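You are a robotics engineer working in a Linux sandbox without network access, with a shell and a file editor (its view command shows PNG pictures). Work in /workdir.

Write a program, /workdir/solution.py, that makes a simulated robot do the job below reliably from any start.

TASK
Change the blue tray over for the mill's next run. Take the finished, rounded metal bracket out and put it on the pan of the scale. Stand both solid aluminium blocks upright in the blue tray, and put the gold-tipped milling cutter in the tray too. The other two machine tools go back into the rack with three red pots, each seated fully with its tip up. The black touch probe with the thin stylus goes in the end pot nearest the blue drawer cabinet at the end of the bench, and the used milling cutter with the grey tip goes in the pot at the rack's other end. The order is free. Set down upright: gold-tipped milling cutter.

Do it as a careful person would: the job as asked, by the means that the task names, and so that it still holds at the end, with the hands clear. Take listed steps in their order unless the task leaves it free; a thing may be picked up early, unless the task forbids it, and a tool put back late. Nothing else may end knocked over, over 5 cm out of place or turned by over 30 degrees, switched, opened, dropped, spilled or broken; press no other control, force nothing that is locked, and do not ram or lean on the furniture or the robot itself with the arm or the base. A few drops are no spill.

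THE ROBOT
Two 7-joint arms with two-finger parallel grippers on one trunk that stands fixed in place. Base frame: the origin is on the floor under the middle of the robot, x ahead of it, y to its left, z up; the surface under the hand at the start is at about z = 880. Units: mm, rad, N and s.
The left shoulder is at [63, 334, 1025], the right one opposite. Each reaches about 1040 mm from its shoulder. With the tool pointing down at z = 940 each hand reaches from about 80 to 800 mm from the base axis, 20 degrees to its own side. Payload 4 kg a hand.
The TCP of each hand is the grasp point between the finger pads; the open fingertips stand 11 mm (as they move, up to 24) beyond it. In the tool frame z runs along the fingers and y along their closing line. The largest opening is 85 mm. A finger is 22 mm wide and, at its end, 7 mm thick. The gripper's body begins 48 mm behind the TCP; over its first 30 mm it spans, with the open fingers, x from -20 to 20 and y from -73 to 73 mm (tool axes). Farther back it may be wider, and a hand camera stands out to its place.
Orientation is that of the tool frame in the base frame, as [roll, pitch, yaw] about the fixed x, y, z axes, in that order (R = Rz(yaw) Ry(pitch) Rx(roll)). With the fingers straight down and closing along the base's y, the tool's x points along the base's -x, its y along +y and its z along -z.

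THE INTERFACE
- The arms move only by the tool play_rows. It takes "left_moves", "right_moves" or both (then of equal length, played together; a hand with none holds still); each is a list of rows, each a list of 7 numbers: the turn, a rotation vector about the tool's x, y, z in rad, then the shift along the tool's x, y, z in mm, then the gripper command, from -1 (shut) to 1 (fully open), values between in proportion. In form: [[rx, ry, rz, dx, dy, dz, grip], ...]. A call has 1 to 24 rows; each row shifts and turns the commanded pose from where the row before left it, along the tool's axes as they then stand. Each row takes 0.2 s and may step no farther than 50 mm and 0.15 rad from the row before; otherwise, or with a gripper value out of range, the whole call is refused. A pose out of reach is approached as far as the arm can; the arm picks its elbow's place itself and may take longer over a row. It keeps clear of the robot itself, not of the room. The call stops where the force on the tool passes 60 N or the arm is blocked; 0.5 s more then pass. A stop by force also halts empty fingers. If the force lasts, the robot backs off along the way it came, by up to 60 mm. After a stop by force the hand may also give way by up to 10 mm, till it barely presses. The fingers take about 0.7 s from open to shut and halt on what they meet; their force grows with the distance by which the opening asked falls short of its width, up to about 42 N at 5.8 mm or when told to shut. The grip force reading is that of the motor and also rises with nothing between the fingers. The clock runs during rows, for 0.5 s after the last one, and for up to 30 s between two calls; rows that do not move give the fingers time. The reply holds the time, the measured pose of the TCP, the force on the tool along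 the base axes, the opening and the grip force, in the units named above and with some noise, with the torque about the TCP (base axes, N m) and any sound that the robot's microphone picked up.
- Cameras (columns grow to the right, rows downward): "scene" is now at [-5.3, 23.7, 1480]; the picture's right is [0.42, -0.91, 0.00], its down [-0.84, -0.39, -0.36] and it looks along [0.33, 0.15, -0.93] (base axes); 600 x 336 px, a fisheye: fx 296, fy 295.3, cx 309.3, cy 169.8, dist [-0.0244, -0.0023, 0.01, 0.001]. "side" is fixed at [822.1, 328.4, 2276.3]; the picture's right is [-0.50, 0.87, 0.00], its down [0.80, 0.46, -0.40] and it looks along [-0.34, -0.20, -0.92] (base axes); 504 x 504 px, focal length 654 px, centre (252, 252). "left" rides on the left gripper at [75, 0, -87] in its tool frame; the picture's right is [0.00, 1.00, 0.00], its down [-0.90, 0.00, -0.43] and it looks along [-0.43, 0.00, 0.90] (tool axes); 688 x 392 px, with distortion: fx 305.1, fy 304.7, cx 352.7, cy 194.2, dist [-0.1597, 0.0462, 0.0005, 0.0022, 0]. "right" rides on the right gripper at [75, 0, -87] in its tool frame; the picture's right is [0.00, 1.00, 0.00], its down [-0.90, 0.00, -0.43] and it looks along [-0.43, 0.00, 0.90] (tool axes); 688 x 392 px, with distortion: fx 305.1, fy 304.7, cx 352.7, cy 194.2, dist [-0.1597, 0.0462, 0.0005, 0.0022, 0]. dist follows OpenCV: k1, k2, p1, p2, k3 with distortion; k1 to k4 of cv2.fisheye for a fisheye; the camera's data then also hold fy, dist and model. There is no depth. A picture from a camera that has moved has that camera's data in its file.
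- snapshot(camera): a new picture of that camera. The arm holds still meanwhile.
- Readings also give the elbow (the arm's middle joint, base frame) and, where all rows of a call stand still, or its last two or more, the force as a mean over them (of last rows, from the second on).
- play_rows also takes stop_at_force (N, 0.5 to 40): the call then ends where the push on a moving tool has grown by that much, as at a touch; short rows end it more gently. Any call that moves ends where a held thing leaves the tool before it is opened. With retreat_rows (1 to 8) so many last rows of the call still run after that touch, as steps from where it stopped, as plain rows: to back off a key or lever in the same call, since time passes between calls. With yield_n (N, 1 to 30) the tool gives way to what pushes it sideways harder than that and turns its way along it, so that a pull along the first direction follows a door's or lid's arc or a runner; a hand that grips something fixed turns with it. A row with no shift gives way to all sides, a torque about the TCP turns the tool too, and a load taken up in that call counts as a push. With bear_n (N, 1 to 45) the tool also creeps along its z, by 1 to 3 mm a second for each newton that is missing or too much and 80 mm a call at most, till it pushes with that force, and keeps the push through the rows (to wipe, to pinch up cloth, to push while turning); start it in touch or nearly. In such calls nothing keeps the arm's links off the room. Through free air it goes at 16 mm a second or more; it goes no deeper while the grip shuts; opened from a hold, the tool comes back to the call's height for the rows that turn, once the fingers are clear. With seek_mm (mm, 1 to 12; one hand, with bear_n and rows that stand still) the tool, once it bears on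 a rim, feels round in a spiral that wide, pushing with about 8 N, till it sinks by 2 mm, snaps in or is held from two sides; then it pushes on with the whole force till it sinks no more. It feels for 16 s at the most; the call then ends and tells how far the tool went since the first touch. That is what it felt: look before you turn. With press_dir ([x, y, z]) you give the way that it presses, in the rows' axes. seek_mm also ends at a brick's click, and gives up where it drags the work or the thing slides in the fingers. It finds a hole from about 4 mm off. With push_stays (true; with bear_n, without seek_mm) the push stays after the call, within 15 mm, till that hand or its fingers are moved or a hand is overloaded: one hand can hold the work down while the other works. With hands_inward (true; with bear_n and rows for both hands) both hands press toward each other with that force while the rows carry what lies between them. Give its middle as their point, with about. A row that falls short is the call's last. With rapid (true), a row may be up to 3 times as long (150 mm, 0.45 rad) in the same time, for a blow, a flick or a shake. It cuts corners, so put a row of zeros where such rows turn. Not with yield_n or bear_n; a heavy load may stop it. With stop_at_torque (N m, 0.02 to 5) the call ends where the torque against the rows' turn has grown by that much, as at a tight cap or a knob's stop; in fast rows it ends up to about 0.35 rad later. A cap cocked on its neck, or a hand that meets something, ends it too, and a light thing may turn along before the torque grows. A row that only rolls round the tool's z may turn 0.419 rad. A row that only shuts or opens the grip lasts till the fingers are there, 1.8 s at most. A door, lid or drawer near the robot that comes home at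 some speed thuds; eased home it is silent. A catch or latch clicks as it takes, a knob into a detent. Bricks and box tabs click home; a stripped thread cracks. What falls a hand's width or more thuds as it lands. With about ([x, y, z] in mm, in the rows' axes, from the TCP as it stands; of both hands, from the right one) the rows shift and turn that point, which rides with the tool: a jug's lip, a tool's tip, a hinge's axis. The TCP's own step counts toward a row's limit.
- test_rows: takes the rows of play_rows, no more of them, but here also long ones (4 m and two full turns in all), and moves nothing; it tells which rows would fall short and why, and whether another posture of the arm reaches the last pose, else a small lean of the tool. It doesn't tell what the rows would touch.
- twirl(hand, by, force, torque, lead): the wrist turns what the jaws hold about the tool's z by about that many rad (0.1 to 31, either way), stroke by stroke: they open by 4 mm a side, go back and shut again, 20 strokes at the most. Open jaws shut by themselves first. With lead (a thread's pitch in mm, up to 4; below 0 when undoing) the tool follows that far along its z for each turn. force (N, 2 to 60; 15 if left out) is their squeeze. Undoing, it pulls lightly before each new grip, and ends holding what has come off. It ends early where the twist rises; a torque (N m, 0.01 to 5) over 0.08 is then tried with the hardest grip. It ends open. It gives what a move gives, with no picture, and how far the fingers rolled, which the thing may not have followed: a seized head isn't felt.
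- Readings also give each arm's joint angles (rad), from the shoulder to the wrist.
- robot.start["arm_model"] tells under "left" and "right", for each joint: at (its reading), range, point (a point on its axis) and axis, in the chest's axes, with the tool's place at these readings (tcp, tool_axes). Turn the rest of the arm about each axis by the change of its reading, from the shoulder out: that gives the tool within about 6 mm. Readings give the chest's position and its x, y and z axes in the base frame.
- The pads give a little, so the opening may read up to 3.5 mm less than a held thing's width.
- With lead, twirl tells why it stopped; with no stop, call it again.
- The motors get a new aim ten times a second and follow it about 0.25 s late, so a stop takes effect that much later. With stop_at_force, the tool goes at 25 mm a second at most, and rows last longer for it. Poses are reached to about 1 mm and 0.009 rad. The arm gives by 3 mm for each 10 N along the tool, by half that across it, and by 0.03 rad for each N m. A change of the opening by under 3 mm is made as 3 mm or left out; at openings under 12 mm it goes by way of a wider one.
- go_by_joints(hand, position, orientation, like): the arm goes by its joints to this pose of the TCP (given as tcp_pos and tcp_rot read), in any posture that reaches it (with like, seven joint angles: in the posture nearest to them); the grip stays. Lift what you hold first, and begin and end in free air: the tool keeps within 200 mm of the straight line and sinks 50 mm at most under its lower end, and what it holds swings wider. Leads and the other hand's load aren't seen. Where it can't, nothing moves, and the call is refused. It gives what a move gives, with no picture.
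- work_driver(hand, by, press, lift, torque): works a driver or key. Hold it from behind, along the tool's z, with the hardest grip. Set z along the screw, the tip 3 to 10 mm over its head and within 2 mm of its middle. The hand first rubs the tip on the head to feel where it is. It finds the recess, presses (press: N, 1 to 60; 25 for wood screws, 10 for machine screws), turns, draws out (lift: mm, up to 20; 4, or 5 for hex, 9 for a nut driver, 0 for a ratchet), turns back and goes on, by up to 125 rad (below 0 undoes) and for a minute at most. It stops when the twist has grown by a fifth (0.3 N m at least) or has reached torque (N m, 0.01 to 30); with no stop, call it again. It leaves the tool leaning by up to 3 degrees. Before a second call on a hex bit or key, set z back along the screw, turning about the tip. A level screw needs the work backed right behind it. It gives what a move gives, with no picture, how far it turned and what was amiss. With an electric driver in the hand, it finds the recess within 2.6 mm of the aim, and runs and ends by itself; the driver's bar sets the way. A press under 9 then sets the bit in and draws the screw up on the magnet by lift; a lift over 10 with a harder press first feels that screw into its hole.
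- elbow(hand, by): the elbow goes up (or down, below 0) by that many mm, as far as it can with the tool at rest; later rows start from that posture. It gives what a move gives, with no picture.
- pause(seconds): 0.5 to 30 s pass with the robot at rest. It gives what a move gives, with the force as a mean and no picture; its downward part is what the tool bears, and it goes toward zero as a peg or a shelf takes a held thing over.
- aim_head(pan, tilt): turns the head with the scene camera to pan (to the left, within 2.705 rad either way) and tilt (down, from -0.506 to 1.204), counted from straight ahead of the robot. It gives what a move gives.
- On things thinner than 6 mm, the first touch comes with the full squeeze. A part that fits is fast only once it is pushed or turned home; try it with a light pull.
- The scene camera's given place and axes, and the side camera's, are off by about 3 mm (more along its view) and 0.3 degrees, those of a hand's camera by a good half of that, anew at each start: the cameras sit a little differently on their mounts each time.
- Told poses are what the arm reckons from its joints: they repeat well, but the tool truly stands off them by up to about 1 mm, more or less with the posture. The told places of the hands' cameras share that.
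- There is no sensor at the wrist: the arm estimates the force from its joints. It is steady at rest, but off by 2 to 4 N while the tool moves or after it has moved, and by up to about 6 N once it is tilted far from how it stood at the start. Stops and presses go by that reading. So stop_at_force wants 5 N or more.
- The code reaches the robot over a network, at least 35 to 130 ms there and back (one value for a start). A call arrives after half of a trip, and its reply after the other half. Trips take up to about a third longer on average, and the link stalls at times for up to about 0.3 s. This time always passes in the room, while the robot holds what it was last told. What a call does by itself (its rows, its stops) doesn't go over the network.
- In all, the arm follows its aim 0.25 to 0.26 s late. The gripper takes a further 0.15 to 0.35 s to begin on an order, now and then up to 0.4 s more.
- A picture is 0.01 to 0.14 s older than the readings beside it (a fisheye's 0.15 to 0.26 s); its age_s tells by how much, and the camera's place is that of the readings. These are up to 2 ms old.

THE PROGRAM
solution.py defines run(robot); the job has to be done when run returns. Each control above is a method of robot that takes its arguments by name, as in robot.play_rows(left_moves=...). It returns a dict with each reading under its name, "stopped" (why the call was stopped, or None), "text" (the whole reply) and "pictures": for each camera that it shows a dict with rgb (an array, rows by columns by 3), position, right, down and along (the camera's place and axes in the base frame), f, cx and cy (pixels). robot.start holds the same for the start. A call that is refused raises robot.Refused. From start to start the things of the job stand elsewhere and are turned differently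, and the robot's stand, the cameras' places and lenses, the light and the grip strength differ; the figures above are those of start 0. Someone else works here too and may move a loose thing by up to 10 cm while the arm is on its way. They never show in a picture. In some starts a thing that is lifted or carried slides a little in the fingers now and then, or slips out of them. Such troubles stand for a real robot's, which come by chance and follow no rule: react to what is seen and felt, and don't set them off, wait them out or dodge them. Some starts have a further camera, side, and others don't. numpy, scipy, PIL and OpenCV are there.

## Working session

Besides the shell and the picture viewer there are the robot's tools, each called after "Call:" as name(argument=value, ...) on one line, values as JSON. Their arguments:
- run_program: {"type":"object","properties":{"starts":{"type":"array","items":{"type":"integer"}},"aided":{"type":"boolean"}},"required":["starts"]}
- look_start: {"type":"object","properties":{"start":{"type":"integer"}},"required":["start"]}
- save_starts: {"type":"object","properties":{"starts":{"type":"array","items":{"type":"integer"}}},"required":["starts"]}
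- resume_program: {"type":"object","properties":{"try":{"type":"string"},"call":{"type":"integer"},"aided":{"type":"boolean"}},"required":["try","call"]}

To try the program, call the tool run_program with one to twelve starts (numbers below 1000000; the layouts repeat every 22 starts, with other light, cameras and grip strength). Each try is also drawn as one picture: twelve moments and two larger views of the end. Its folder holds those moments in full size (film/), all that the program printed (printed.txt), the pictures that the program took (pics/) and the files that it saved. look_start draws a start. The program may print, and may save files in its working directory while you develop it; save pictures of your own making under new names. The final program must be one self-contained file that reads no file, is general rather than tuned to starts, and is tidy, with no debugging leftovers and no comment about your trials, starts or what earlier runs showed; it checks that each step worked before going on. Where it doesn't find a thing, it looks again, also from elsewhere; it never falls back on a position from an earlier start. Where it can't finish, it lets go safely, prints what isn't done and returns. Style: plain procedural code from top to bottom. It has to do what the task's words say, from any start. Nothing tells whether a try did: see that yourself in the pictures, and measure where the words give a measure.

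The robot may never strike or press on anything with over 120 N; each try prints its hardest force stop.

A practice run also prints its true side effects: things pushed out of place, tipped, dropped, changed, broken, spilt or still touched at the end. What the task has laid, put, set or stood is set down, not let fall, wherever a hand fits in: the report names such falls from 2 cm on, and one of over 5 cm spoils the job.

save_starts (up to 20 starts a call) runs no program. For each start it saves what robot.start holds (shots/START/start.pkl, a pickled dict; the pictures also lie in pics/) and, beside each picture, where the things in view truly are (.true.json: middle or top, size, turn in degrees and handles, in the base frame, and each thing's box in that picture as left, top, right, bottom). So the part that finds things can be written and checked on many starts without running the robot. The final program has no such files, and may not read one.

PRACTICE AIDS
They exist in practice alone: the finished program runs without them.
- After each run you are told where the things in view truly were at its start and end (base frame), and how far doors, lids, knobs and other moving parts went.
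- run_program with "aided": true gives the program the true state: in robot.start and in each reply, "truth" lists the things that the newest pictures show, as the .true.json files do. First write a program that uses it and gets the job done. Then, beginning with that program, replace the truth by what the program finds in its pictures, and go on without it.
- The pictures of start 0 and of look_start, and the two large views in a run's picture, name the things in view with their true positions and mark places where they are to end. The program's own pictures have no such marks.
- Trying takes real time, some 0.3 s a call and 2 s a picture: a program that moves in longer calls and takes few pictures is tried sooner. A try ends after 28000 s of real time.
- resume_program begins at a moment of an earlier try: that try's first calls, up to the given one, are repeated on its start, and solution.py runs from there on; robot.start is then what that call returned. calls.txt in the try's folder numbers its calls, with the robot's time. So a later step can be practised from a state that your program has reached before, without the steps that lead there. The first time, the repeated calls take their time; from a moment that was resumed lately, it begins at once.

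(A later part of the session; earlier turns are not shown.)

```bash
cd /workdir/dev; wc -l *.py; cat build.sh; cat p1_head.py p0_dev.py
```

```text
   67 aid1.py
   26 base0.py
   37 cam.py
   18 ex1.py
   25 ex2.py
   16 ex3.py
   21 kin.py
   20 layouts.py
   41 p0_dev.py
  106 p1_head.py
  376 p2_plan.py
  120 p2b_choose.py
   47 p3_truth.py
  108 p3a_looks.py
  212 p3b_see.py
  179 p3c_find.py
   74 p4_move.py
  193 p5_job.py
   39 p8_drop.py
    9 p9_dev.py
 1734 total
cd /workdir/dev; cat p1_head.py p0_dev.py p2_plan.py p2b_choose.py p3a_looks.py p3b_see.py p4_move.py p3c_find.py p5_job.py p9_dev.py > ../solution.py; python3 -m py_compile ../solution.py
"""Change the blue tray over: bracket onto the scale, blocks and gold cutter into the tray, other tools into the rack.

Lengths are in mm, angles in rad, places in the base frame. A thing is a dict: its kind and the pose of its foot
(x, y, z, yaw, tilt, roll), with xy, z and yaw also by name.
"""
from itertools import product

import cv2
import numpy as np
from scipy.spatial.transform import Rotation

HANDS = ("left", "right")
UP = np.array([0.0, 0.0, 1.0])
BENCH = 880.0
TRAY_FLOOR = BENCH + 4
POT_FLOOR = BENCH + 13
POT_RIM = BENCH + 46
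PAN = BENCH + 105
POT_PITCH = 120.0

# Bulk of each kind in its own axes: middle x, y, half length, half width, corner radius, bottom, top.
HOLDER = [(0, 0, 23, 23, 23, 0, 32), (0, 0, 31.5, 31.5, 31.5, 32, 53), (0, 0, 20, 20, 20, 53, 95)]
BULK = {
    "scale": [(30, 0, 170, 160, 0, 0, 104), (-142, 0, 14, 18, 0, 0, 320), (-140, 0, 20, 90, 0, 312, 418)],
    "tray": [(0, 100.5, 154, 4, 0, 0, 60), (0, -100.5, 154, 4, 0, 0, 60),
             (150.5, 0, 4, 104, 0, 0, 60), (-150.5, 0, 4, 104, 0, 0, 60)],
    "rack": [(0, 0, 190, 50, 0, 0, 10)] + [(x, 0, 36.5, 36.5, 36.5, 10, 45) for x in (-POT_PITCH, 0, POT_PITCH)],
    "bracket": [(0, 0, 64, 33, 0, 0, 22), (0, 0, 60, 18, 0, 22, 46), (30, 0, 30, 8, 0, 46, 72),
                (42, 0, 13, 8, 0, 72, 91)],
    "block": [(0, 0, 65, 35, 0, 0, 100)],
    "gold": HOLDER + [(0, 0, 7, 7, 7, 95, 142)],
    "used": HOLDER + [(0, 0, 7, 7, 7, 95, 142)],
    "probe": HOLDER + [(0, 0, 16, 16, 16, 95, 120), (0, 0, 2, 2, 2, 120, 156)],
}
TOOLS = ("gold", "used", "probe")
HEAD_MAST = (0, 0, 0, 55, 45, 30, 800, 1560)
CLUTTER_TOP = BENCH + 215
FAR_CLUTTER_TOP = BENCH + 400

# Balls that cover the hand behind its fingers, in tool axes: x, y, z, radius.
HAND_BALLS = np.array([
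    (0, 0, -68, 20), (0, 0, -108, 40), (0, 0, -145, 42), (0, 0, -185, 42), (0, 0, -225, 42), (0, 0, -268, 48),
    (80, 0, -92, 26), (64, 24, -136, 30), (64, -24, -136, 30), (-40, 0, -86, 20), (-40, 0, -112, 20),
    (0, 52, -80, 21), (0, -52, -80, 21)], float)

# Ways to take each kind: lean of the hand from straight down, grip point along the thing's x and over its foot, cost.
SLANTED = [(0.62, 0, 85, 6), (0.78, 0, 84, 8), (0.95, 0, 84, 11), (1.15, 0, 83, 15)]
GRIPS = {
    "block": [(0.0, 0, 78, 0), (0.26, 0, 79, 3), (0.52, 0, 81, 6), (0.68, 0, 86, 9)],
    "bracket": [(0.0, 8, 77, 0), (0.26, 8, 78, 3), (0.52, 8, 79, 6), (0.78, 8, 80, 9)],
    "gold": SLANTED + [(0.0, 0, 99, 25), (0.35, 0, 97, 25)],
    "used": SLANTED + [(0.0, 0, 99, 25), (0.35, 0, 97, 25)],
    "probe": SLANTED,
}
FALLEN_GRIPS = [(0.8, 84, 2), (1.0, 83, 1), (1.15, 81, 0), (1.3, 78, 2), (1.42, 76, 4), (-0.95, 83, 5), (-1.15, 81, 5)]
HEADROOM = 32.0
STANDOFF = 105.0
RELEASE = 22.0
LEAST_MARGIN = 8.0
VIA_SPREAD = np.array([0.3, 0.25, 0.3, 0.25, 0.2, 0.2, 0.1])
WEIGHT = {"block": 24.5, "bracket": 10.5, "gold": 9.0, "used": 9.0, "probe": 9.0}
WIDTH = {"block": 70.0, "bracket": 16.0, "gold": 42.0, "used": 42.0, "probe": 42.0}

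# Weights of the links in N: the joints that each lies between (7 is the TCP), how far along, and the weight.
LINK_WEIGHTS = [(1, 3, 0.24, 11.4), (1, 3, 0.78, 11.4), (3, 5, 0.24, 9.1), (3, 5, 0.87, 6.6),
                (5, 7, 0.15, 6.6), (5, 7, 0.44, 4.9), (5, 7, 0.68, 9.8)]
TORQUE_LIMITS = np.array([34.3, 34.3, 34.3, 34.3, 8.0, 8.0, 8.0])

# Where each kind belongs: the thing that takes it, the height of its foot, and spots on that thing with their cost.
HOMES = {
    "bracket": ("scale", PAN, [(0, 0, 0), (0, -55, 2), (22, -55, 3), (-22, -55, 3)]),
    "block": ("tray", TRAY_FLOOR, [(u, v, abs(v) / 4) for u in (-97, 97) for v in (0, -14, 14)]),
    "gold": ("tray", TRAY_FLOOR, [(0, 0, 0), (0, -40, 2), (0, 40, 2)]),
    "probe": ("rack", POT_FLOOR, [(-POT_PITCH, 0, 0)]),
    "used": ("rack", POT_FLOOR, [(POT_PITCH, 0, 0)]),
}
BLOCKS = ("first block", "second block")
ORDER = ("bracket", *BLOCKS, "used", "probe", "gold")
PAN_HALF = np.array([110.0, 148.0])
TRAY_HALF = np.array([150.0, 100.0])
FAIR_MERIT = -4.0
MOST_TRANSFERS = 24

# For each kind: the spacing of the places tried in a picture, and the score from which a fit is believed.
SEARCH_STEP = {"scale": 16, "tray": 16, "rack": 16, "block": 10, "bracket": 8, "gold": 6, "used": 6, "probe": 6}
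SURE = {"scale": 0.42, "tray": 0.48, "rack": 0.42, "block": 0.5, "bracket": 0.33, "gold": 0.42, "used": 0.42,
        "probe": 0.41}
NAMES = ("scale", "tray", "rack", "gold", "probe", *BLOCKS, "used", "bracket")
WORKSPACE = np.array([[580.0, 0.0], [430.0, 850.0]])
FIXTURES = ("scale", "rack")
LOOKOUTS = np.array(list(product((420.0, 780.0), (-420.0, 0.0, 380.0))))
STRAY = 130.0
PIVOT = 70.0
SURE_FALLEN = 0.3
FALLEN_TILTS = (1.83, 1.52, 1.2, 0.9)
WOOD = np.array([0.15, 0.0, -0.2])
FOCUS = np.array([-97.0, 0.0, 273.0])

now = {}
arms = {}
world = {}
landmarks = {}
ruled_out = {name: [] for name in NAMES}
given_up = set()
setbacks = {hand: [] for hand in HANDS}
grip_order = {hand: 1.0 for hand in HANDS}


import pickle, time
np.set_printoptions(precision=2, suppress=True, linewidth=220)
DATA, LOG = [], []
def log(*a):
    line = ' '.join(str(x) for x in a); LOG.append('%.0f %s' % (now.get('time', 0), line))
    if '!!' in line: print(LOG[-1][:150])
def st(h, tag):
    log('    ', tag, pose_of(h)[0], 'F', now[h + '_force'], 'w', now[h + '_gripper_width'], now[h + '_grip_force'], now['stopped'] or '', now.get('sound') or '')
    if now['stopped'] and 'as much as' not in now['stopped']: log('   !! stop', tag, now['stopped'])
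def record(camera):
    import inspect
    pic = {k: v for k, v in now['pictures'][camera].items() if k != 'rgb'}
    pic['png'] = cv2.imencode('.png', np.ascontiguousarray(now['pictures'][camera]['rgb']))[1]
    f = inspect.stack()[2]; tag = f.function + ' ' + str(f.frame.f_locals.get('name', '') if f.function != 'survey' else '')
    log('  pic', len(DATA), camera, tag)
    DATA.append(dict(tag=tag.strip(), cam=camera, now={k: v for k, v in now.items() if k not in ('pictures', 'text', 'truth')}, pic=pic, truth=now.get('truth'), world=dict(world), grip=dict(grip_order)))
def note(what, name, fit):
    if fit['score'] == -1: return log('    ', what, name, 'nothing')
    W = true_world(now['truth']) if now.get('truth') else {}
    e = [fit['pose'][:3] - W[m]['pose'][:3] for m in W if kind_of(m) == kind_of(name)]
    log('    ', what, name, 'score %.2f share %.2f' % (fit['score'], fit['share']), fit['pose'], *(['err', min(e, key=np.linalg.norm)] if e else []))
def true_world(tr):
    W = {}; pots = {}; blocks = []
    for t in tr:
        n = t['name']; p = np.array(t.get('centre', t.get('top'))[:2], float); y = np.radians(t.get('yaw', 0)); z = t.get('foot_top_z', [880])[0]; tilt = np.radians(t.get('tilt', 0))
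        if n == 'milled bracket': W['bracket'] = make_thing('bracket', *p, z, y - np.pi, tilt)
        elif n == 'aluminium block': blocks.append(make_thing('block', *p, z, y, tilt))
        elif n == 'parts scale pan': W['scale'] = make_thing('scale', *p, 880., y - np.pi / 2)
        elif n == 'parts tray': W['tray'] = make_thing('tray', *p, 880., y)
        elif n == 'touch probe': W['probe'] = make_thing('probe', *p, z, 0, tilt)
        elif n == 'used milling cutter': W['used'] = make_thing('used', *p, z, 0, tilt)
        elif n == 'gold-tipped milling cutter': W['gold'] = make_thing('gold', *p, z, 0, tilt)
        elif 'rack pot' in n: pots[n[0]] = p
    if pots: W['rack'] = make_thing('rack', *np.mean([p + [0, 120 if k == 'l' else -120] for k, p in pots.items()], 0), 880., np.pi / 2)
    pairs = sorted((np.linalg.norm(b['xy'] - world[n]['xy']) if n in world else 130, i, n) for i, b in enumerate(blocks) for n in BLOCKS)
    taken = set()
    for d, i, n in pairs:
        if i not in taken and n not in W: W[n] = blocks[i]; taken.add(i)
    return W
```

```bash
cd /workdir/dev; cat p2_plan.py p2b_choose.py
```

```text
# ---------------------------------------------------------------- geometry

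def turn_z(angle):
    return Rotation.from_rotvec(np.multiply.outer(angle, UP)).as_matrix()


def grid(*ranges):
    return np.array(list(product(*ranges)), float)


def wrap(angle, period=2 * np.pi):
    return (angle + period / 2) % period - period / 2


def hand_axes(heading, lean=0.0):
    """Tool axes with the fingers leaning from straight down toward the heading and the camera on that side."""
    return turn_z(heading) @ Rotation.from_rotvec([0, -lean, 0]).as_matrix() @ np.diag([1.0, -1.0, -1.0])


def make_thing(kind, x, y, z, yaw=0.0, tilt=0.0, roll=0.0):
    pose = np.array([x, y, z, yaw, tilt, roll], float)
    return {"kind": kind, "pose": pose, "xy": pose[:2], "z": z, "yaw": yaw, "close": False}


def axes_of(poses):
    return Rotation.from_euler("ZYX", poses[..., 3:]).as_matrix()


def spot_on(thing, x, y=0.0):
    return thing["xy"] + turn_z(thing["yaw"])[:2, :2] @ [x, y]


def middle_of(thing):
    return spot_on(thing, PIVOT * np.sin(thing["pose"][4]))


def stands(thing):
    return abs(thing["pose"][4]) < 0.18


def solids_of(things):
    """Upright rounded boxes, a row each: x, y, yaw, half length, half width, corner radius, bottom, top."""
    solids = []
    for thing in things:
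        lean = np.eye(3) if stands(thing) else axes_of(thing["pose"] * [0, 0, 0, 0, 1, 1])
        for x, y, hx, hy, corner, low, top in BULK[thing["kind"]]:
            (x, y, z), (hx, hy, hz) = lean @ [x, y, (low + top) / 2], np.abs(lean) @ [hx, hy, (top - low) / 2]
            solids.append((*spot_on(thing, x, y), thing["yaw"], hx, hy, corner if stands(thing) else 0,
                           thing["z"] + z - hz, thing["z"] + z + hz))
    return np.array(solids).reshape(-1, 8)


def clutter_beside(things):
    """Solids that stand for whatever is on the bench to the left and right of the job's things."""
    sideways = np.concatenate([skin(thing)[:, 1] for thing in things])
    left, right = sideways.max() + 20, sideways.min() - 100
    near = [(760, y, 0, 600, 500, 0, BENCH, CLUTTER_TOP) for y in (left + 500, right - 500)]
    far = [(900, y, 0, 460, 500, 0, BENCH, FAR_CLUTTER_TOP) for y in (max(left, 500) + 500, min(right, -500) - 500)]
    return np.array(near + far)


def flat_distance(points, solid):
    x, y, yaw, hx, hy, corner = solid[:6]
    dx, dy = points[..., 0] - x, points[..., 1] - y
    u = np.abs(dx * np.cos(yaw) + dy * np.sin(yaw)) - hx + corner
    v = np.abs(dy * np.cos(yaw) - dx * np.sin(yaw)) - hy + corner
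    return np.hypot(np.maximum(u, 0), np.maximum(v, 0)) + np.minimum(np.maximum(u, v), 0) - corner


def distance(points, solids):
    nearest = np.full(points.shape[:-1], 500.0)
    for solid in solids:
        flat = flat_distance(points, solid)
        high = np.maximum(solid[6] - points[..., 2], points[..., 2] - solid[7])
        gap = np.hypot(np.maximum(flat, 0), np.maximum(high, 0)) + np.minimum(np.maximum(flat, high), 0)
        nearest = np.minimum(nearest, gap)
    return nearest


def skin(thing):
    """Points on the edges of a thing's bulk."""
    points = []
    for x, y, hx, hy, corner, low, top in BULK[thing["kind"]]:
        if corner:
            rim = [(hx * np.cos(a), hx * np.sin(a)) for a in np.arange(8) * np.pi / 4]
        else:
            rim = [(hx * u, hy * v) for u in (-1, -0.5, 0, 0.5, 1) for v in (-1, 1)] + [(hx, 0), (-hx, 0)]
        points += [(x + u, y + v, z) for u, v in rim for z in (low, top)]
    return points @ axes_of(thing["pose"]).T + thing["pose"][:3]


# ---------------------------------------------------------------- arm model

def make_arm(start, hand):
    arm = {key: np.array(start["arm_model"][hand][key], float)
           for key in ("at", "range", "point", "axis", "tcp", "tool_axes")}
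    arm["axis"] /= np.linalg.norm(arm["axis"], axis=1, keepdims=True)
    arm["cross"] = np.cross(np.eye(3), arm["axis"][:, None])
    arm["chest"] = np.array(start["chest position"], float)
    points, axes, tcp, tool = (part[0] for part in frames(arm, np.zeros((1, 7))))
    arm.update(shoulder=points[1], lengths=np.diff([*points[1::2, 2], tcp[2]]), signs=np.sign(axes[::2, 2]), rest=tool)
    return arm


def frames(arm, postures):
    """Joint points, joint axes, TCP and tool axes for each posture."""
    turn, shift = np.tile(np.eye(3), (len(postures), 1, 1)), arm["chest"]
    points, axes = [], []
    for angle, point, axis, cross in zip((postures - arm["at"]).T, arm["point"], arm["axis"], arm["cross"]):
        points.append(turn @ point + shift)
        axes.append(turn @ axis)
        angle = angle[:, None, None]
        turn = turn @ (np.eye(3) + np.sin(angle) * cross + (1 - np.cos(angle)) * (cross @ cross))
        shift = points[-1] - turn @ point
    return np.stack(points, 1), np.stack(axes, 1), turn @ arm["tcp"] + shift, turn @ arm["tool_axes"].T


def settle(arm, postures, places, tools, rounds=2):
    """Least joint motion to the poses, as the arm makes it in rows. Gives the postures and the miss in mm."""
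    for done in range(rounds + 1):
        points, axes, tcp, tool = frames(arm, postures)
        error = np.hstack([(places - tcp) / 300, np.cross(tool, tools, axis=1).sum(2) / 2])
        if done == rounds:
            return postures, np.linalg.norm(error, axis=1) * 300
        rates = np.concatenate([np.cross(axes, tcp[:, None] - points) / 300, axes], 2)
        pull = np.linalg.solve(rates.transpose(0, 2, 1) @ rates + 1e-3 * np.eye(6), error[..., None])
        postures = postures + np.clip((rates @ pull)[..., 0], -0.3, 0.3)


def joint_room(arm, postures):
    """How far the postures keep from the joints' ends and from a stretched elbow."""
    room = np.minimum(postures - arm["range"][:, 0], arm["range"][:, 1] - postures).min(-1)
    return np.minimum(room, postures[..., 3] - 0.3)


def strain(arm, postures, weight):
    """The largest share of its holding torque that any joint needs with that weight in the hand."""
    points, axes, tcp, _ = frames(arm, postures)
    chain = np.concatenate([points, tcp[:, None]], 1)
    torques = np.zeros_like(postures)
    for first, last, share, newtons in LINK_WEIGHTS + [(5, 7, 1.0, weight)]:
        lever = (chain[:, first] + share * (chain[:, last] - chain[:, first]))[:, None] - points
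        moment = newtons / 1000 * (lever[..., 0] * axes[..., 1] - lever[..., 1] * axes[..., 0])
        torques[:, :first + 2] += moment[:, :first + 2]
    return (np.abs(torques) / TORQUE_LIMITS).max(1)


def zyz(turns, flip):
    middle = flip * np.arccos(np.clip(turns[:, 2, 2], -1, 1))
    first = np.arctan2(flip * turns[:, 1, 2], flip * turns[:, 0, 2])
    return first, middle, np.arctan2(flip * turns[:, 2, 1], -flip * turns[:, 2, 0])


def postures_for(arm, places, tools, swivels=(-0.9, -0.6, -0.3, 0.0, 0.3, 0.6, 0.9)):
    """Postures that reach the poses, with the elbow swung from its top place. Gives the pose numbers and postures."""
    number, swivel, flip = (a.ravel() for a in np.meshgrid(np.arange(len(places)), swivels, (1, -1), indexing="ij"))
    upper, fore, hand = arm["lengths"]
    reach = places[number] - hand * tools[number, :, 2] - arm["shoulder"]
    far = np.linalg.norm(reach, axis=1, keepdims=True)
    along = reach / far
    side = np.cross(UP, along)
    side /= np.linalg.norm(side, axis=1, keepdims=True) + 1e-9
    hinge = np.cos(swivel)[:, None] * side + np.sin(swivel)[:, None] * np.cross(along, side)
    rise = np.arccos(np.clip((upper ** 2 + far ** 2 - fore ** 2) / (2 * upper * far), -1, 1))
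    bend = np.arccos(np.clip((far[:, 0] ** 2 - upper ** 2 - fore ** 2) / (2 * upper * fore), -1, 1))
    bone = np.cos(rise) * along + np.sin(rise) * np.cross(along, hinge)
    shoulder = np.stack([np.cross(hinge, bone), hinge, bone], 2)
    elbow = shoulder @ Rotation.from_rotvec(np.outer(bend, [0, 1, 0])).as_matrix()
    wrist = elbow.transpose(0, 2, 1) @ tools[number] @ arm["rest"].T
    postures = np.stack([*zyz(shoulder, flip), bend, *zyz(wrist, 1)], 1)
    postures[:, ::2] *= arm["signs"]
    postures, miss = settle(arm, postures, places[number], tools[number], 5)
    postures = wrap(postures)
    good = (miss < 0.5) & (joint_room(arm, postures) > 0.08)
    return number[good], postures[good]


def finger_balls(opening):
    half, tip = opening / 2, 24 - 13 * (opening / 85) ** 3
    pads = [(x, half + 4, tip - back, 5) for x in (-7, 7) for back in (4, 18, 32)]
    balls = np.array(pads + [(0, half + 12, tip - 48, 17), (0, 0.6 * half + 28, tip - 70, 18)])
    return np.vstack([balls, balls * [1, -1, 1, 1]])


def link_balls(points):
    """Middles and radii of balls that cover the upper arm and the forearm."""
    middles = [points[:, 1] + t * (points[:, 3] - points[:, 1]) for t in np.linspace(0.25, 1, 6)]
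    middles += [points[:, 3] + t * (points[:, 5] - points[:, 3]) for t in np.linspace(0.14, 1, 7)]
    return np.stack(middles, 1), np.array([52.0] * 5 + [62.0] + [50.0] * 6 + [56.0])


def carried(tcp, tool, points):
    return tcp[:, None] + points[..., :3] @ tool.transpose(0, 2, 1)


def arm_solids(arm, posture):
    points, _, tcp, tool = frames(arm, np.array([posture], float))
    links, radii = link_balls(points)
    balls = [*zip(links[0], radii), (arm["shoulder"], 65), (arm["shoulder"] - 90 * UP, 60)]
    balls += [(tcp[0] - back * tool[0, :, 2], radius) for back, radius in ((30, 65), (120, 90), (220, 45))]
    return np.array([(x, y, 0, r, r, r, z - r, z + r) for (x, y, z), r in balls])


def clearance(arm, postures, solids, opening=85.0, target=()):
    """Free space round the arm in each posture. The fingers may touch the target, the rest may come near it."""
    points, _, tcp, tool = frames(arm, postures)
    links, radii = link_balls(points)
    body, fingers = carried(tcp, tool, HAND_BALLS), carried(tcp, tool, finger_balls(opening))
    gaps = [np.minimum(distance(links, solids), links[..., 2] - BENCH - 60) - radii,
            np.min([distance(body, solids), distance(body, target) + 25, body[..., 2] - BENCH], 0) - HAND_BALLS[:, 3],
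            np.minimum(distance(fingers, solids), fingers[..., 2] - BENCH + 3) + 6 - finger_balls(opening)[:, 3]]
    return np.hstack(gaps).min(1)


# ---------------------------------------------------------------- planning

def sweep(arm, postures, places, tools, shift, turn, steps, solids, opening=85.0, target=(), load=None, weight=0.0):
    """Follow a straight shift and a turn (a rotation vector). Gives the end postures and the least margin in mm."""
    margin = np.full(len(postures), 100.0)
    for share in np.arange(1, steps + 1) / steps:
        place, tool = places + share * shift, Rotation.from_rotvec(share * turn).as_matrix() @ tools
        postures, miss = settle(arm, postures, place, tool)
        margin = np.minimum(margin, clearance(arm, postures, solids, opening, target))
        margin = np.minimum(margin, np.where(miss < 2, 200 * (joint_room(arm, postures) - 0.04), -100.0))
        spare = 1 - strain(arm, postures, weight)
        margin = np.minimum(margin, np.where(spare > -0.008, LEAST_MARGIN + 200 * spare, -100.0))
        if load is not None:
            margin = np.minimum(margin, distance(carried(place, tool, load), solids).min(1) + 8)
    return postures, margin


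def grips_on(thing):
    """Poses of the hand that hold the thing, with the cost of each."""
    if stands(thing):
        headings = np.arange(12) * np.pi / 6 if thing["kind"] in TOOLS else (0, np.pi)
        grips = [((x, 0, z), hand_axes(heading, lean), cost)
                 for lean, x, z, cost in GRIPS[thing["kind"]] for heading in headings]
    else:
        grips = [(turn_z(roll) @ [-5, 0, z], hand_axes(roll + np.pi * (lean < 0), lean), cost + 5 * abs(roll))
                 for lean, z, cost in FALLEN_GRIPS for roll in (0, -0.35, 0.35, -0.8, 0.8)]
    places, tools, costs = (np.array(part) for part in zip(*grips))
    axes = axes_of(thing["pose"])
    return places @ axes.T + thing["pose"][:3], axes @ tools, costs


def opening_for(thing):
    return 85.0 if stands(thing) else 60.0


def carry_level(thing, route, solids):
    """The lowest height for the thing's foot that passes over all low things beside the route."""
    line = np.vstack([np.linspace(a, b, 20) for a, b in zip(route, route[1:])])
    radius = 32 if thing["kind"] in TOOLS else 74
    tops = [s[7] for s in solids if s[7] < CLUTTER_TOP and flat_distance(line, s).min() < radius + 20]
    return max(tops + [BENCH]) + HEADROOM


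def routes_to(thing, goal, solids):
    """Ways to the goal, a row each: corner x, y, goal x, y, carrying height, goal z, turn about the vertical, cost."""
    middle, ahead = (thing["xy"] + goal["xy"]) / 2, goal["xy"] - thing["xy"]
    aside = np.array([-ahead[1], ahead[0]]) / max(np.linalg.norm(ahead), 1)
    turns = wrap(goal["yaw"] - thing["yaw"], goal["period"]) + goal["period"] * np.arange(-8, 9)
    routes = []
    for bow in (0, -110, 110):
        corner = middle + bow * aside
        level = max(carry_level(thing, [thing["xy"], corner, goal["xy"]], solids), goal["z"] + HEADROOM)
        level += thing["z"] - skin(thing)[:, 2].min()
        cost = goal["cost"] + abs(bow) / 30 + (level - BENCH) / 40
        routes += [(*corner, *goal["xy"], level, goal["z"], turn, cost + 1.5 * abs(turn))
                   for turn in turns if abs(turn) < 3.3]
    return routes


def waypoints(thing, routes):
    """The thing's poses on each route: lifted, at the corner, upright over the goal, and standing there."""
    poses = np.tile(thing["pose"], (len(routes), 4, 1))
    poses[:, 0, 2] = routes[:, 4]
    poses[:, 1:, :3] = routes[:, [[0, 1, 4], [2, 3, 4], [2, 3, 5]]]
    poses[:, 1:, 3] += np.outer(routes[:, 6], [0.5, 1, 1])
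    poses[:, 1:, 4:] *= [[0.5], [0], [0]]
    return poses


def carry_margins(arm, postures, places, tools, thing, solids, least):
    """End posture and least margin of each carry through six poses: gripping, the waypoints, and drawn back."""
    margins, alive, ends = np.full(len(postures), 30.0), np.arange(len(postures)), postures.copy()
    loads = (skin(thing) - places[:, :1]) @ tools[:, 0]
    for leg, steps in enumerate((3, 10, 10, 3, 3)):
        place, tool = places[alive, leg], tools[alive, leg]
        turn = Rotation.from_matrix(tools[alive, leg + 1] @ tool.transpose(0, 2, 1)).as_rotvec()
        ends[alive], margin = sweep(arm, ends[alive], place, tool, places[alive, leg + 1] - place, turn, steps, solids,
                                    min(WIDTH[thing["kind"]] + RELEASE * (leg > 2), 85),
                                    load=loads[alive] if leg in (1, 2) else None,
                                    weight=WEIGHT[thing["kind"]] * (leg < 4))
        margins[alive] = np.minimum(margins[alive], margin)
        alive = alive[margin > least]
        if not len(alive):
            break
    return ends, margins


def best_carry(arm, postures, places, tools, costs, thing, goals, solids, least=LEAST_MARGIN):
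    """Try the routes from each gripping posture, the cheapest first. Gives the best one, or None."""
    routes = np.array([route for goal in goals for route in routes_to(thing, goal, solids)])
    poses = waypoints(thing, routes)
    poses = np.concatenate([np.tile(thing["pose"], (len(routes), 1, 1)), poses, poses[:, 3:]], 1)
    turns = axes_of(poses.reshape(-1, 6)).reshape(-1, 6, 3, 3) @ axes_of(thing["pose"]).T
    ways = poses[..., :3] + np.einsum("rwij,gj->grwi", turns, places - thing["pose"][:3])
    pointing = np.einsum("rwij,gj->grwi", turns, tools[..., 2])
    ways[:, :, 5] -= STANDOFF * pointing[:, :, 5]
    span = np.linalg.norm(ways - arm["lengths"][2] * pointing - arm["shoulder"], axis=3)[..., 1:5]
    number, route = np.nonzero((span.max(2) < arm["lengths"][:2].sum() - 10) & (span.min(2) > 245))
    cost = costs[number] + routes[route, 7]
    order, best = np.argsort(cost), None
    for first in range(0, min(len(order), 12000), 400):
        some = order[first:first + 400]
        if best and (best["merit"] > 30 - cost[some[0]] or first >= 4000):
            break
        ends, margins = carry_margins(arm, postures[number[some]], ways[number[some], route[some]],
                                      turns[route[some]] @ tools[number[some], None], thing, solids, least)
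        for i, end, margin in zip(some, ends, margins):
            if margin > least and (not best or margin - cost[i] > best["merit"]):
                best = {"number": number[i], "route": routes[route[i]], "end": end, "merit": margin - cost[i]}
    return best


def plan_transfer(arm, thing, goals, solids, failed):
    """The best way for one arm to take the thing to one of the goals, or None. Grips that have failed cost more."""
    places, tools, costs = grips_on(thing)
    back = STANDOFF * tools[:, :, 2]
    costs = costs + 8 * sum(np.linalg.norm(places - back - place, axis=1) < 15 for place in failed) ** 2
    grip, above = postures_for(arm, places - back, tools)
    if not len(grip):
        return None
    holding, margin = sweep(arm, above, (places - back)[grip], tools[grip], back[grip], np.zeros(3), 4, solids,
                            opening_for(thing), solids_of([thing]))
    good = margin > LEAST_MARGIN
    if not good.any():
        return None
    grip, above, holding = grip[good], above[good], holding[good]
    costs = costs[grip] + np.maximum(30 - margin[good], 0) + np.abs(above[:, [2, 4]]).sum(1)
    carry = best_carry(arm, holding, places[grip], tools[grip], costs, thing, goals, solids)
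    return carry and dict(carry, grip=grip[carry["number"]], start=above[carry["number"]])


def joint_paths_margin(arm, paths, solids, opening, steps=14):
    """The least clearance of each path; a path is a row of postures with straight joint motion between them."""
    shares = (np.arange(1, steps + 1) / steps)[:, None]
    samples = paths[:, :-1, None] + shares * np.diff(paths, axis=1)[:, :, None]
    samples = samples.reshape(-1, 7)
    height = frames(arm, samples)[2][:, 2] - (BENCH + 110)
    return np.minimum(clearance(arm, samples, solids, opening), height).reshape(len(paths), -1).min(1)


def plan_joint_path(arm, start, end, solids):
    """Postures that lead the open, empty hand from start to end with room to spare, or None."""
    wanted = min(45.0, *(clearance(arm, np.array([start, end]), solids) - 2))
    direct = np.array([[start, end]])
    if joint_paths_margin(arm, direct, solids, 85.0, 40)[0] >= wanted:
        return direct[0]
    random, best = np.random.default_rng(0), (min(LEAST_MARGIN, wanted), None)
    for shares in ([0.5], [0.3, 0.7], [0.15, 0.5, 0.85]):
        vias = start + np.outer(shares, end - start) + random.normal(size=(300, len(shares), 7)) * VIA_SPREAD
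        vias[..., 3] -= 0.2
        vias[..., 5] += 0.2
        vias = np.clip(vias, arm["range"][:, 0] + 0.1, arm["range"][:, 1] - 0.1)
        paths = np.concatenate([np.tile(start, (300, 1, 1)), vias, np.tile(end, (300, 1, 1))], 1)
        margins = np.minimum(joint_paths_margin(arm, paths, solids, 85.0), wanted)
        pick = np.argmax(margins - 2 * np.abs(np.diff(paths, axis=1))[..., :6].sum((1, 2)))
        if margins[pick] >= best[0]:
            best = (margins[pick], paths[pick])
        if best[0] >= wanted - 5 and best[1] is not None:
            break
    return best[1]


# ---------------------------------------------------------------- choosing what to move, and where

def obstacles(hand, without=None):
    other = HANDS[hand == "left"]
    things = [thing for name, thing in world.items() if name != without]
    return np.vstack([solids_of(things), HEAD_MAST, clutter_beside(world.values()),
                      arm_solids(arms[other], posture_of(other))])


def local_to(host, points):
    return (points[..., :2] - host["xy"]) @ turn_z(host["yaw"])[:2, :2]


def is_home(name):
    if name not in world or not stands(world[name]):
        return False
    thing = world[name]
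    host, z, spots = HOMES[thing["kind"]]
    if host not in world or abs(thing["z"] - z) > 7:
        return False
    if host == "rack":
        return np.linalg.norm(local_to(world[host], thing["xy"]) - spots[0][:2]) < (7.5 if thing["close"] else 13)
    return bool((np.abs(local_to(world[host], skin(thing))) < (PAN_HALF if host == "scale" else TRAY_HALF)).all())


def has_room(name, goal):
    """Whether the thing would keep clear of the other loose things at the goal."""
    there = make_thing(world[name]["kind"], *goal["xy"], goal["z"], goal["yaw"])
    others = [world[other] for other in ORDER if other in world and other != name]
    return all(min(distance(skin(there), solids_of([other])).min(),
                   distance(skin(other), solids_of([there])).min()) > 8 for other in others)


def home_goals(name):
    kind = world[name]["kind"]
    host, z, spots = HOMES[kind]
    if host not in world:
        return []
    goals = [{"xy": spot_on(world[host], u, v), "z": z, "yaw": world[host]["yaw"] + np.pi / 2, "cost": cost,
              "period": np.pi if kind == "block" else np.pi / 6} for u, v, cost in spots]
    if kind == "block" and not any(is_home(block) for block in BLOCKS):
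        for goal in goals:
            goal["cost"] += 10 * (goal["xy"][1] > world[host]["xy"][1])
    return [goal for goal in goals if has_room(name, goal)]


def bench_goals(name):
    """Free spots on the bench among rack, tray and scale, well apart, those that both arms reach best first."""
    kind, hosts = world[name]["kind"], np.array([world[host]["xy"] for host in world if host not in ORDER])
    low, high = hosts.min(0), hosts.max(0)
    spots = np.mgrid[low[0]:high[0] + 50:15, low[1] - 100:high[1] + 50:15].reshape(2, -1).T
    solids = solids_of([thing for other, thing in world.items() if other != name])
    half = np.max([part[2:4] for part in BULK[kind]], 0)
    footprint, options, goals = np.mgrid[-1:1:9j, -1:1:5j].reshape(2, -1).T * half, [], []
    for yaw in [0.0] if kind in TOOLS else np.arange(4) * np.pi / 4:
        covered = spots[:, None] + footprint @ turn_z(yaw)[:2, :2].T
        room = np.min([flat_distance(covered, solid).min(1) for solid in solids], 0)
        free = (room > 12) & (support_at(spots) == BENCH) & (covered[..., 0].min(1) > low[0] - 55)
        costs = np.linalg.norm(spots - [400, 0], axis=1) / 25 + np.maximum(45 - room, 0) / 3
        options += [{"xy": xy, "z": BENCH, "yaw": yaw, "period": np.pi / 6 if kind in TOOLS else np.pi, "cost": cost}
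                    for xy, cost in zip(spots[free], costs[free])]
    for option in sorted(options, key=lambda option: option["cost"]):
        if all(goal["yaw"] != option["yaw"] or np.linalg.norm(goal["xy"] - option["xy"]) > 60 for goal in goals):
            goals.append(option)
    return goals[:20]


def best_transfer(name, thing, goals):
    """The best way for either arm to take the thing to one of the goals, or None."""
    plans = {hand: plan_transfer(arms[hand], thing, goals, obstacles(hand, name), setbacks[hand]) for hand in HANDS}
    plans = [dict(plan, name=name, hand=hand) for hand, plan in plans.items() if plan]
    return max(plans, key=lambda plan: plan["merit"], default=None)


def best_homing(name):
    """A transfer straight home, or None. A fallen tool is stood on the bench first."""
    return best_transfer(name, world[name], home_goals(name)) if stands(world[name]) else None


def best_relay(name):
    """A transfer to a spot on the bench from which the thing can be taken home, or None."""
    thing, homes, relays = world[name], home_goals(name), []
    for goal in bench_goals(name):
        onward = best_transfer(name, make_thing(thing["kind"], *goal["xy"], BENCH, goal["yaw"]), homes)
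        first = onward and best_transfer(name, thing, [dict(goal, cost=0)])
        if first:
            relays.append(dict(first, merit=min(first["merit"], onward["merit"]) - 12))
        if len(relays) == 3:
            break
    return max(relays, key=lambda plan: plan["merit"], default=None)


def choose_transfer(names):
    """The first of the things that can go home with room to spare, or else the best of the other ways."""
    plans = []
    for way in (best_homing, best_relay):
        for name in names:
            plan = way(name) if home_goals(name) else None
            plans += [plan] if plan else []
            if plan and plan["merit"] > FAIR_MERIT:
                return plan
    return max(plans, key=lambda plan: plan["merit"], default=None)


def support_at(xy):
    """The height at which a thing would stand at each of these places."""
    z = np.full(xy.shape[:-1], BENCH)
    if "scale" in world:
        z[(np.abs(local_to(world["scale"], xy)) < PAN_HALF).all(-1)] = PAN
    if "tray" in world:
        z[(np.abs(local_to(world["tray"], xy)) < TRAY_HALF).all(-1)] = TRAY_FLOOR
    if "rack" in world:
        z[(np.abs(local_to(world["rack"], xy)) < (POT_PITCH + 30, 30)).all(-1)] = POT_FLOOR
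    return z


def stood(thing):
    return make_thing(thing["kind"], *thing["xy"], support_at(thing["xy"][None])[0], thing["yaw"])
```

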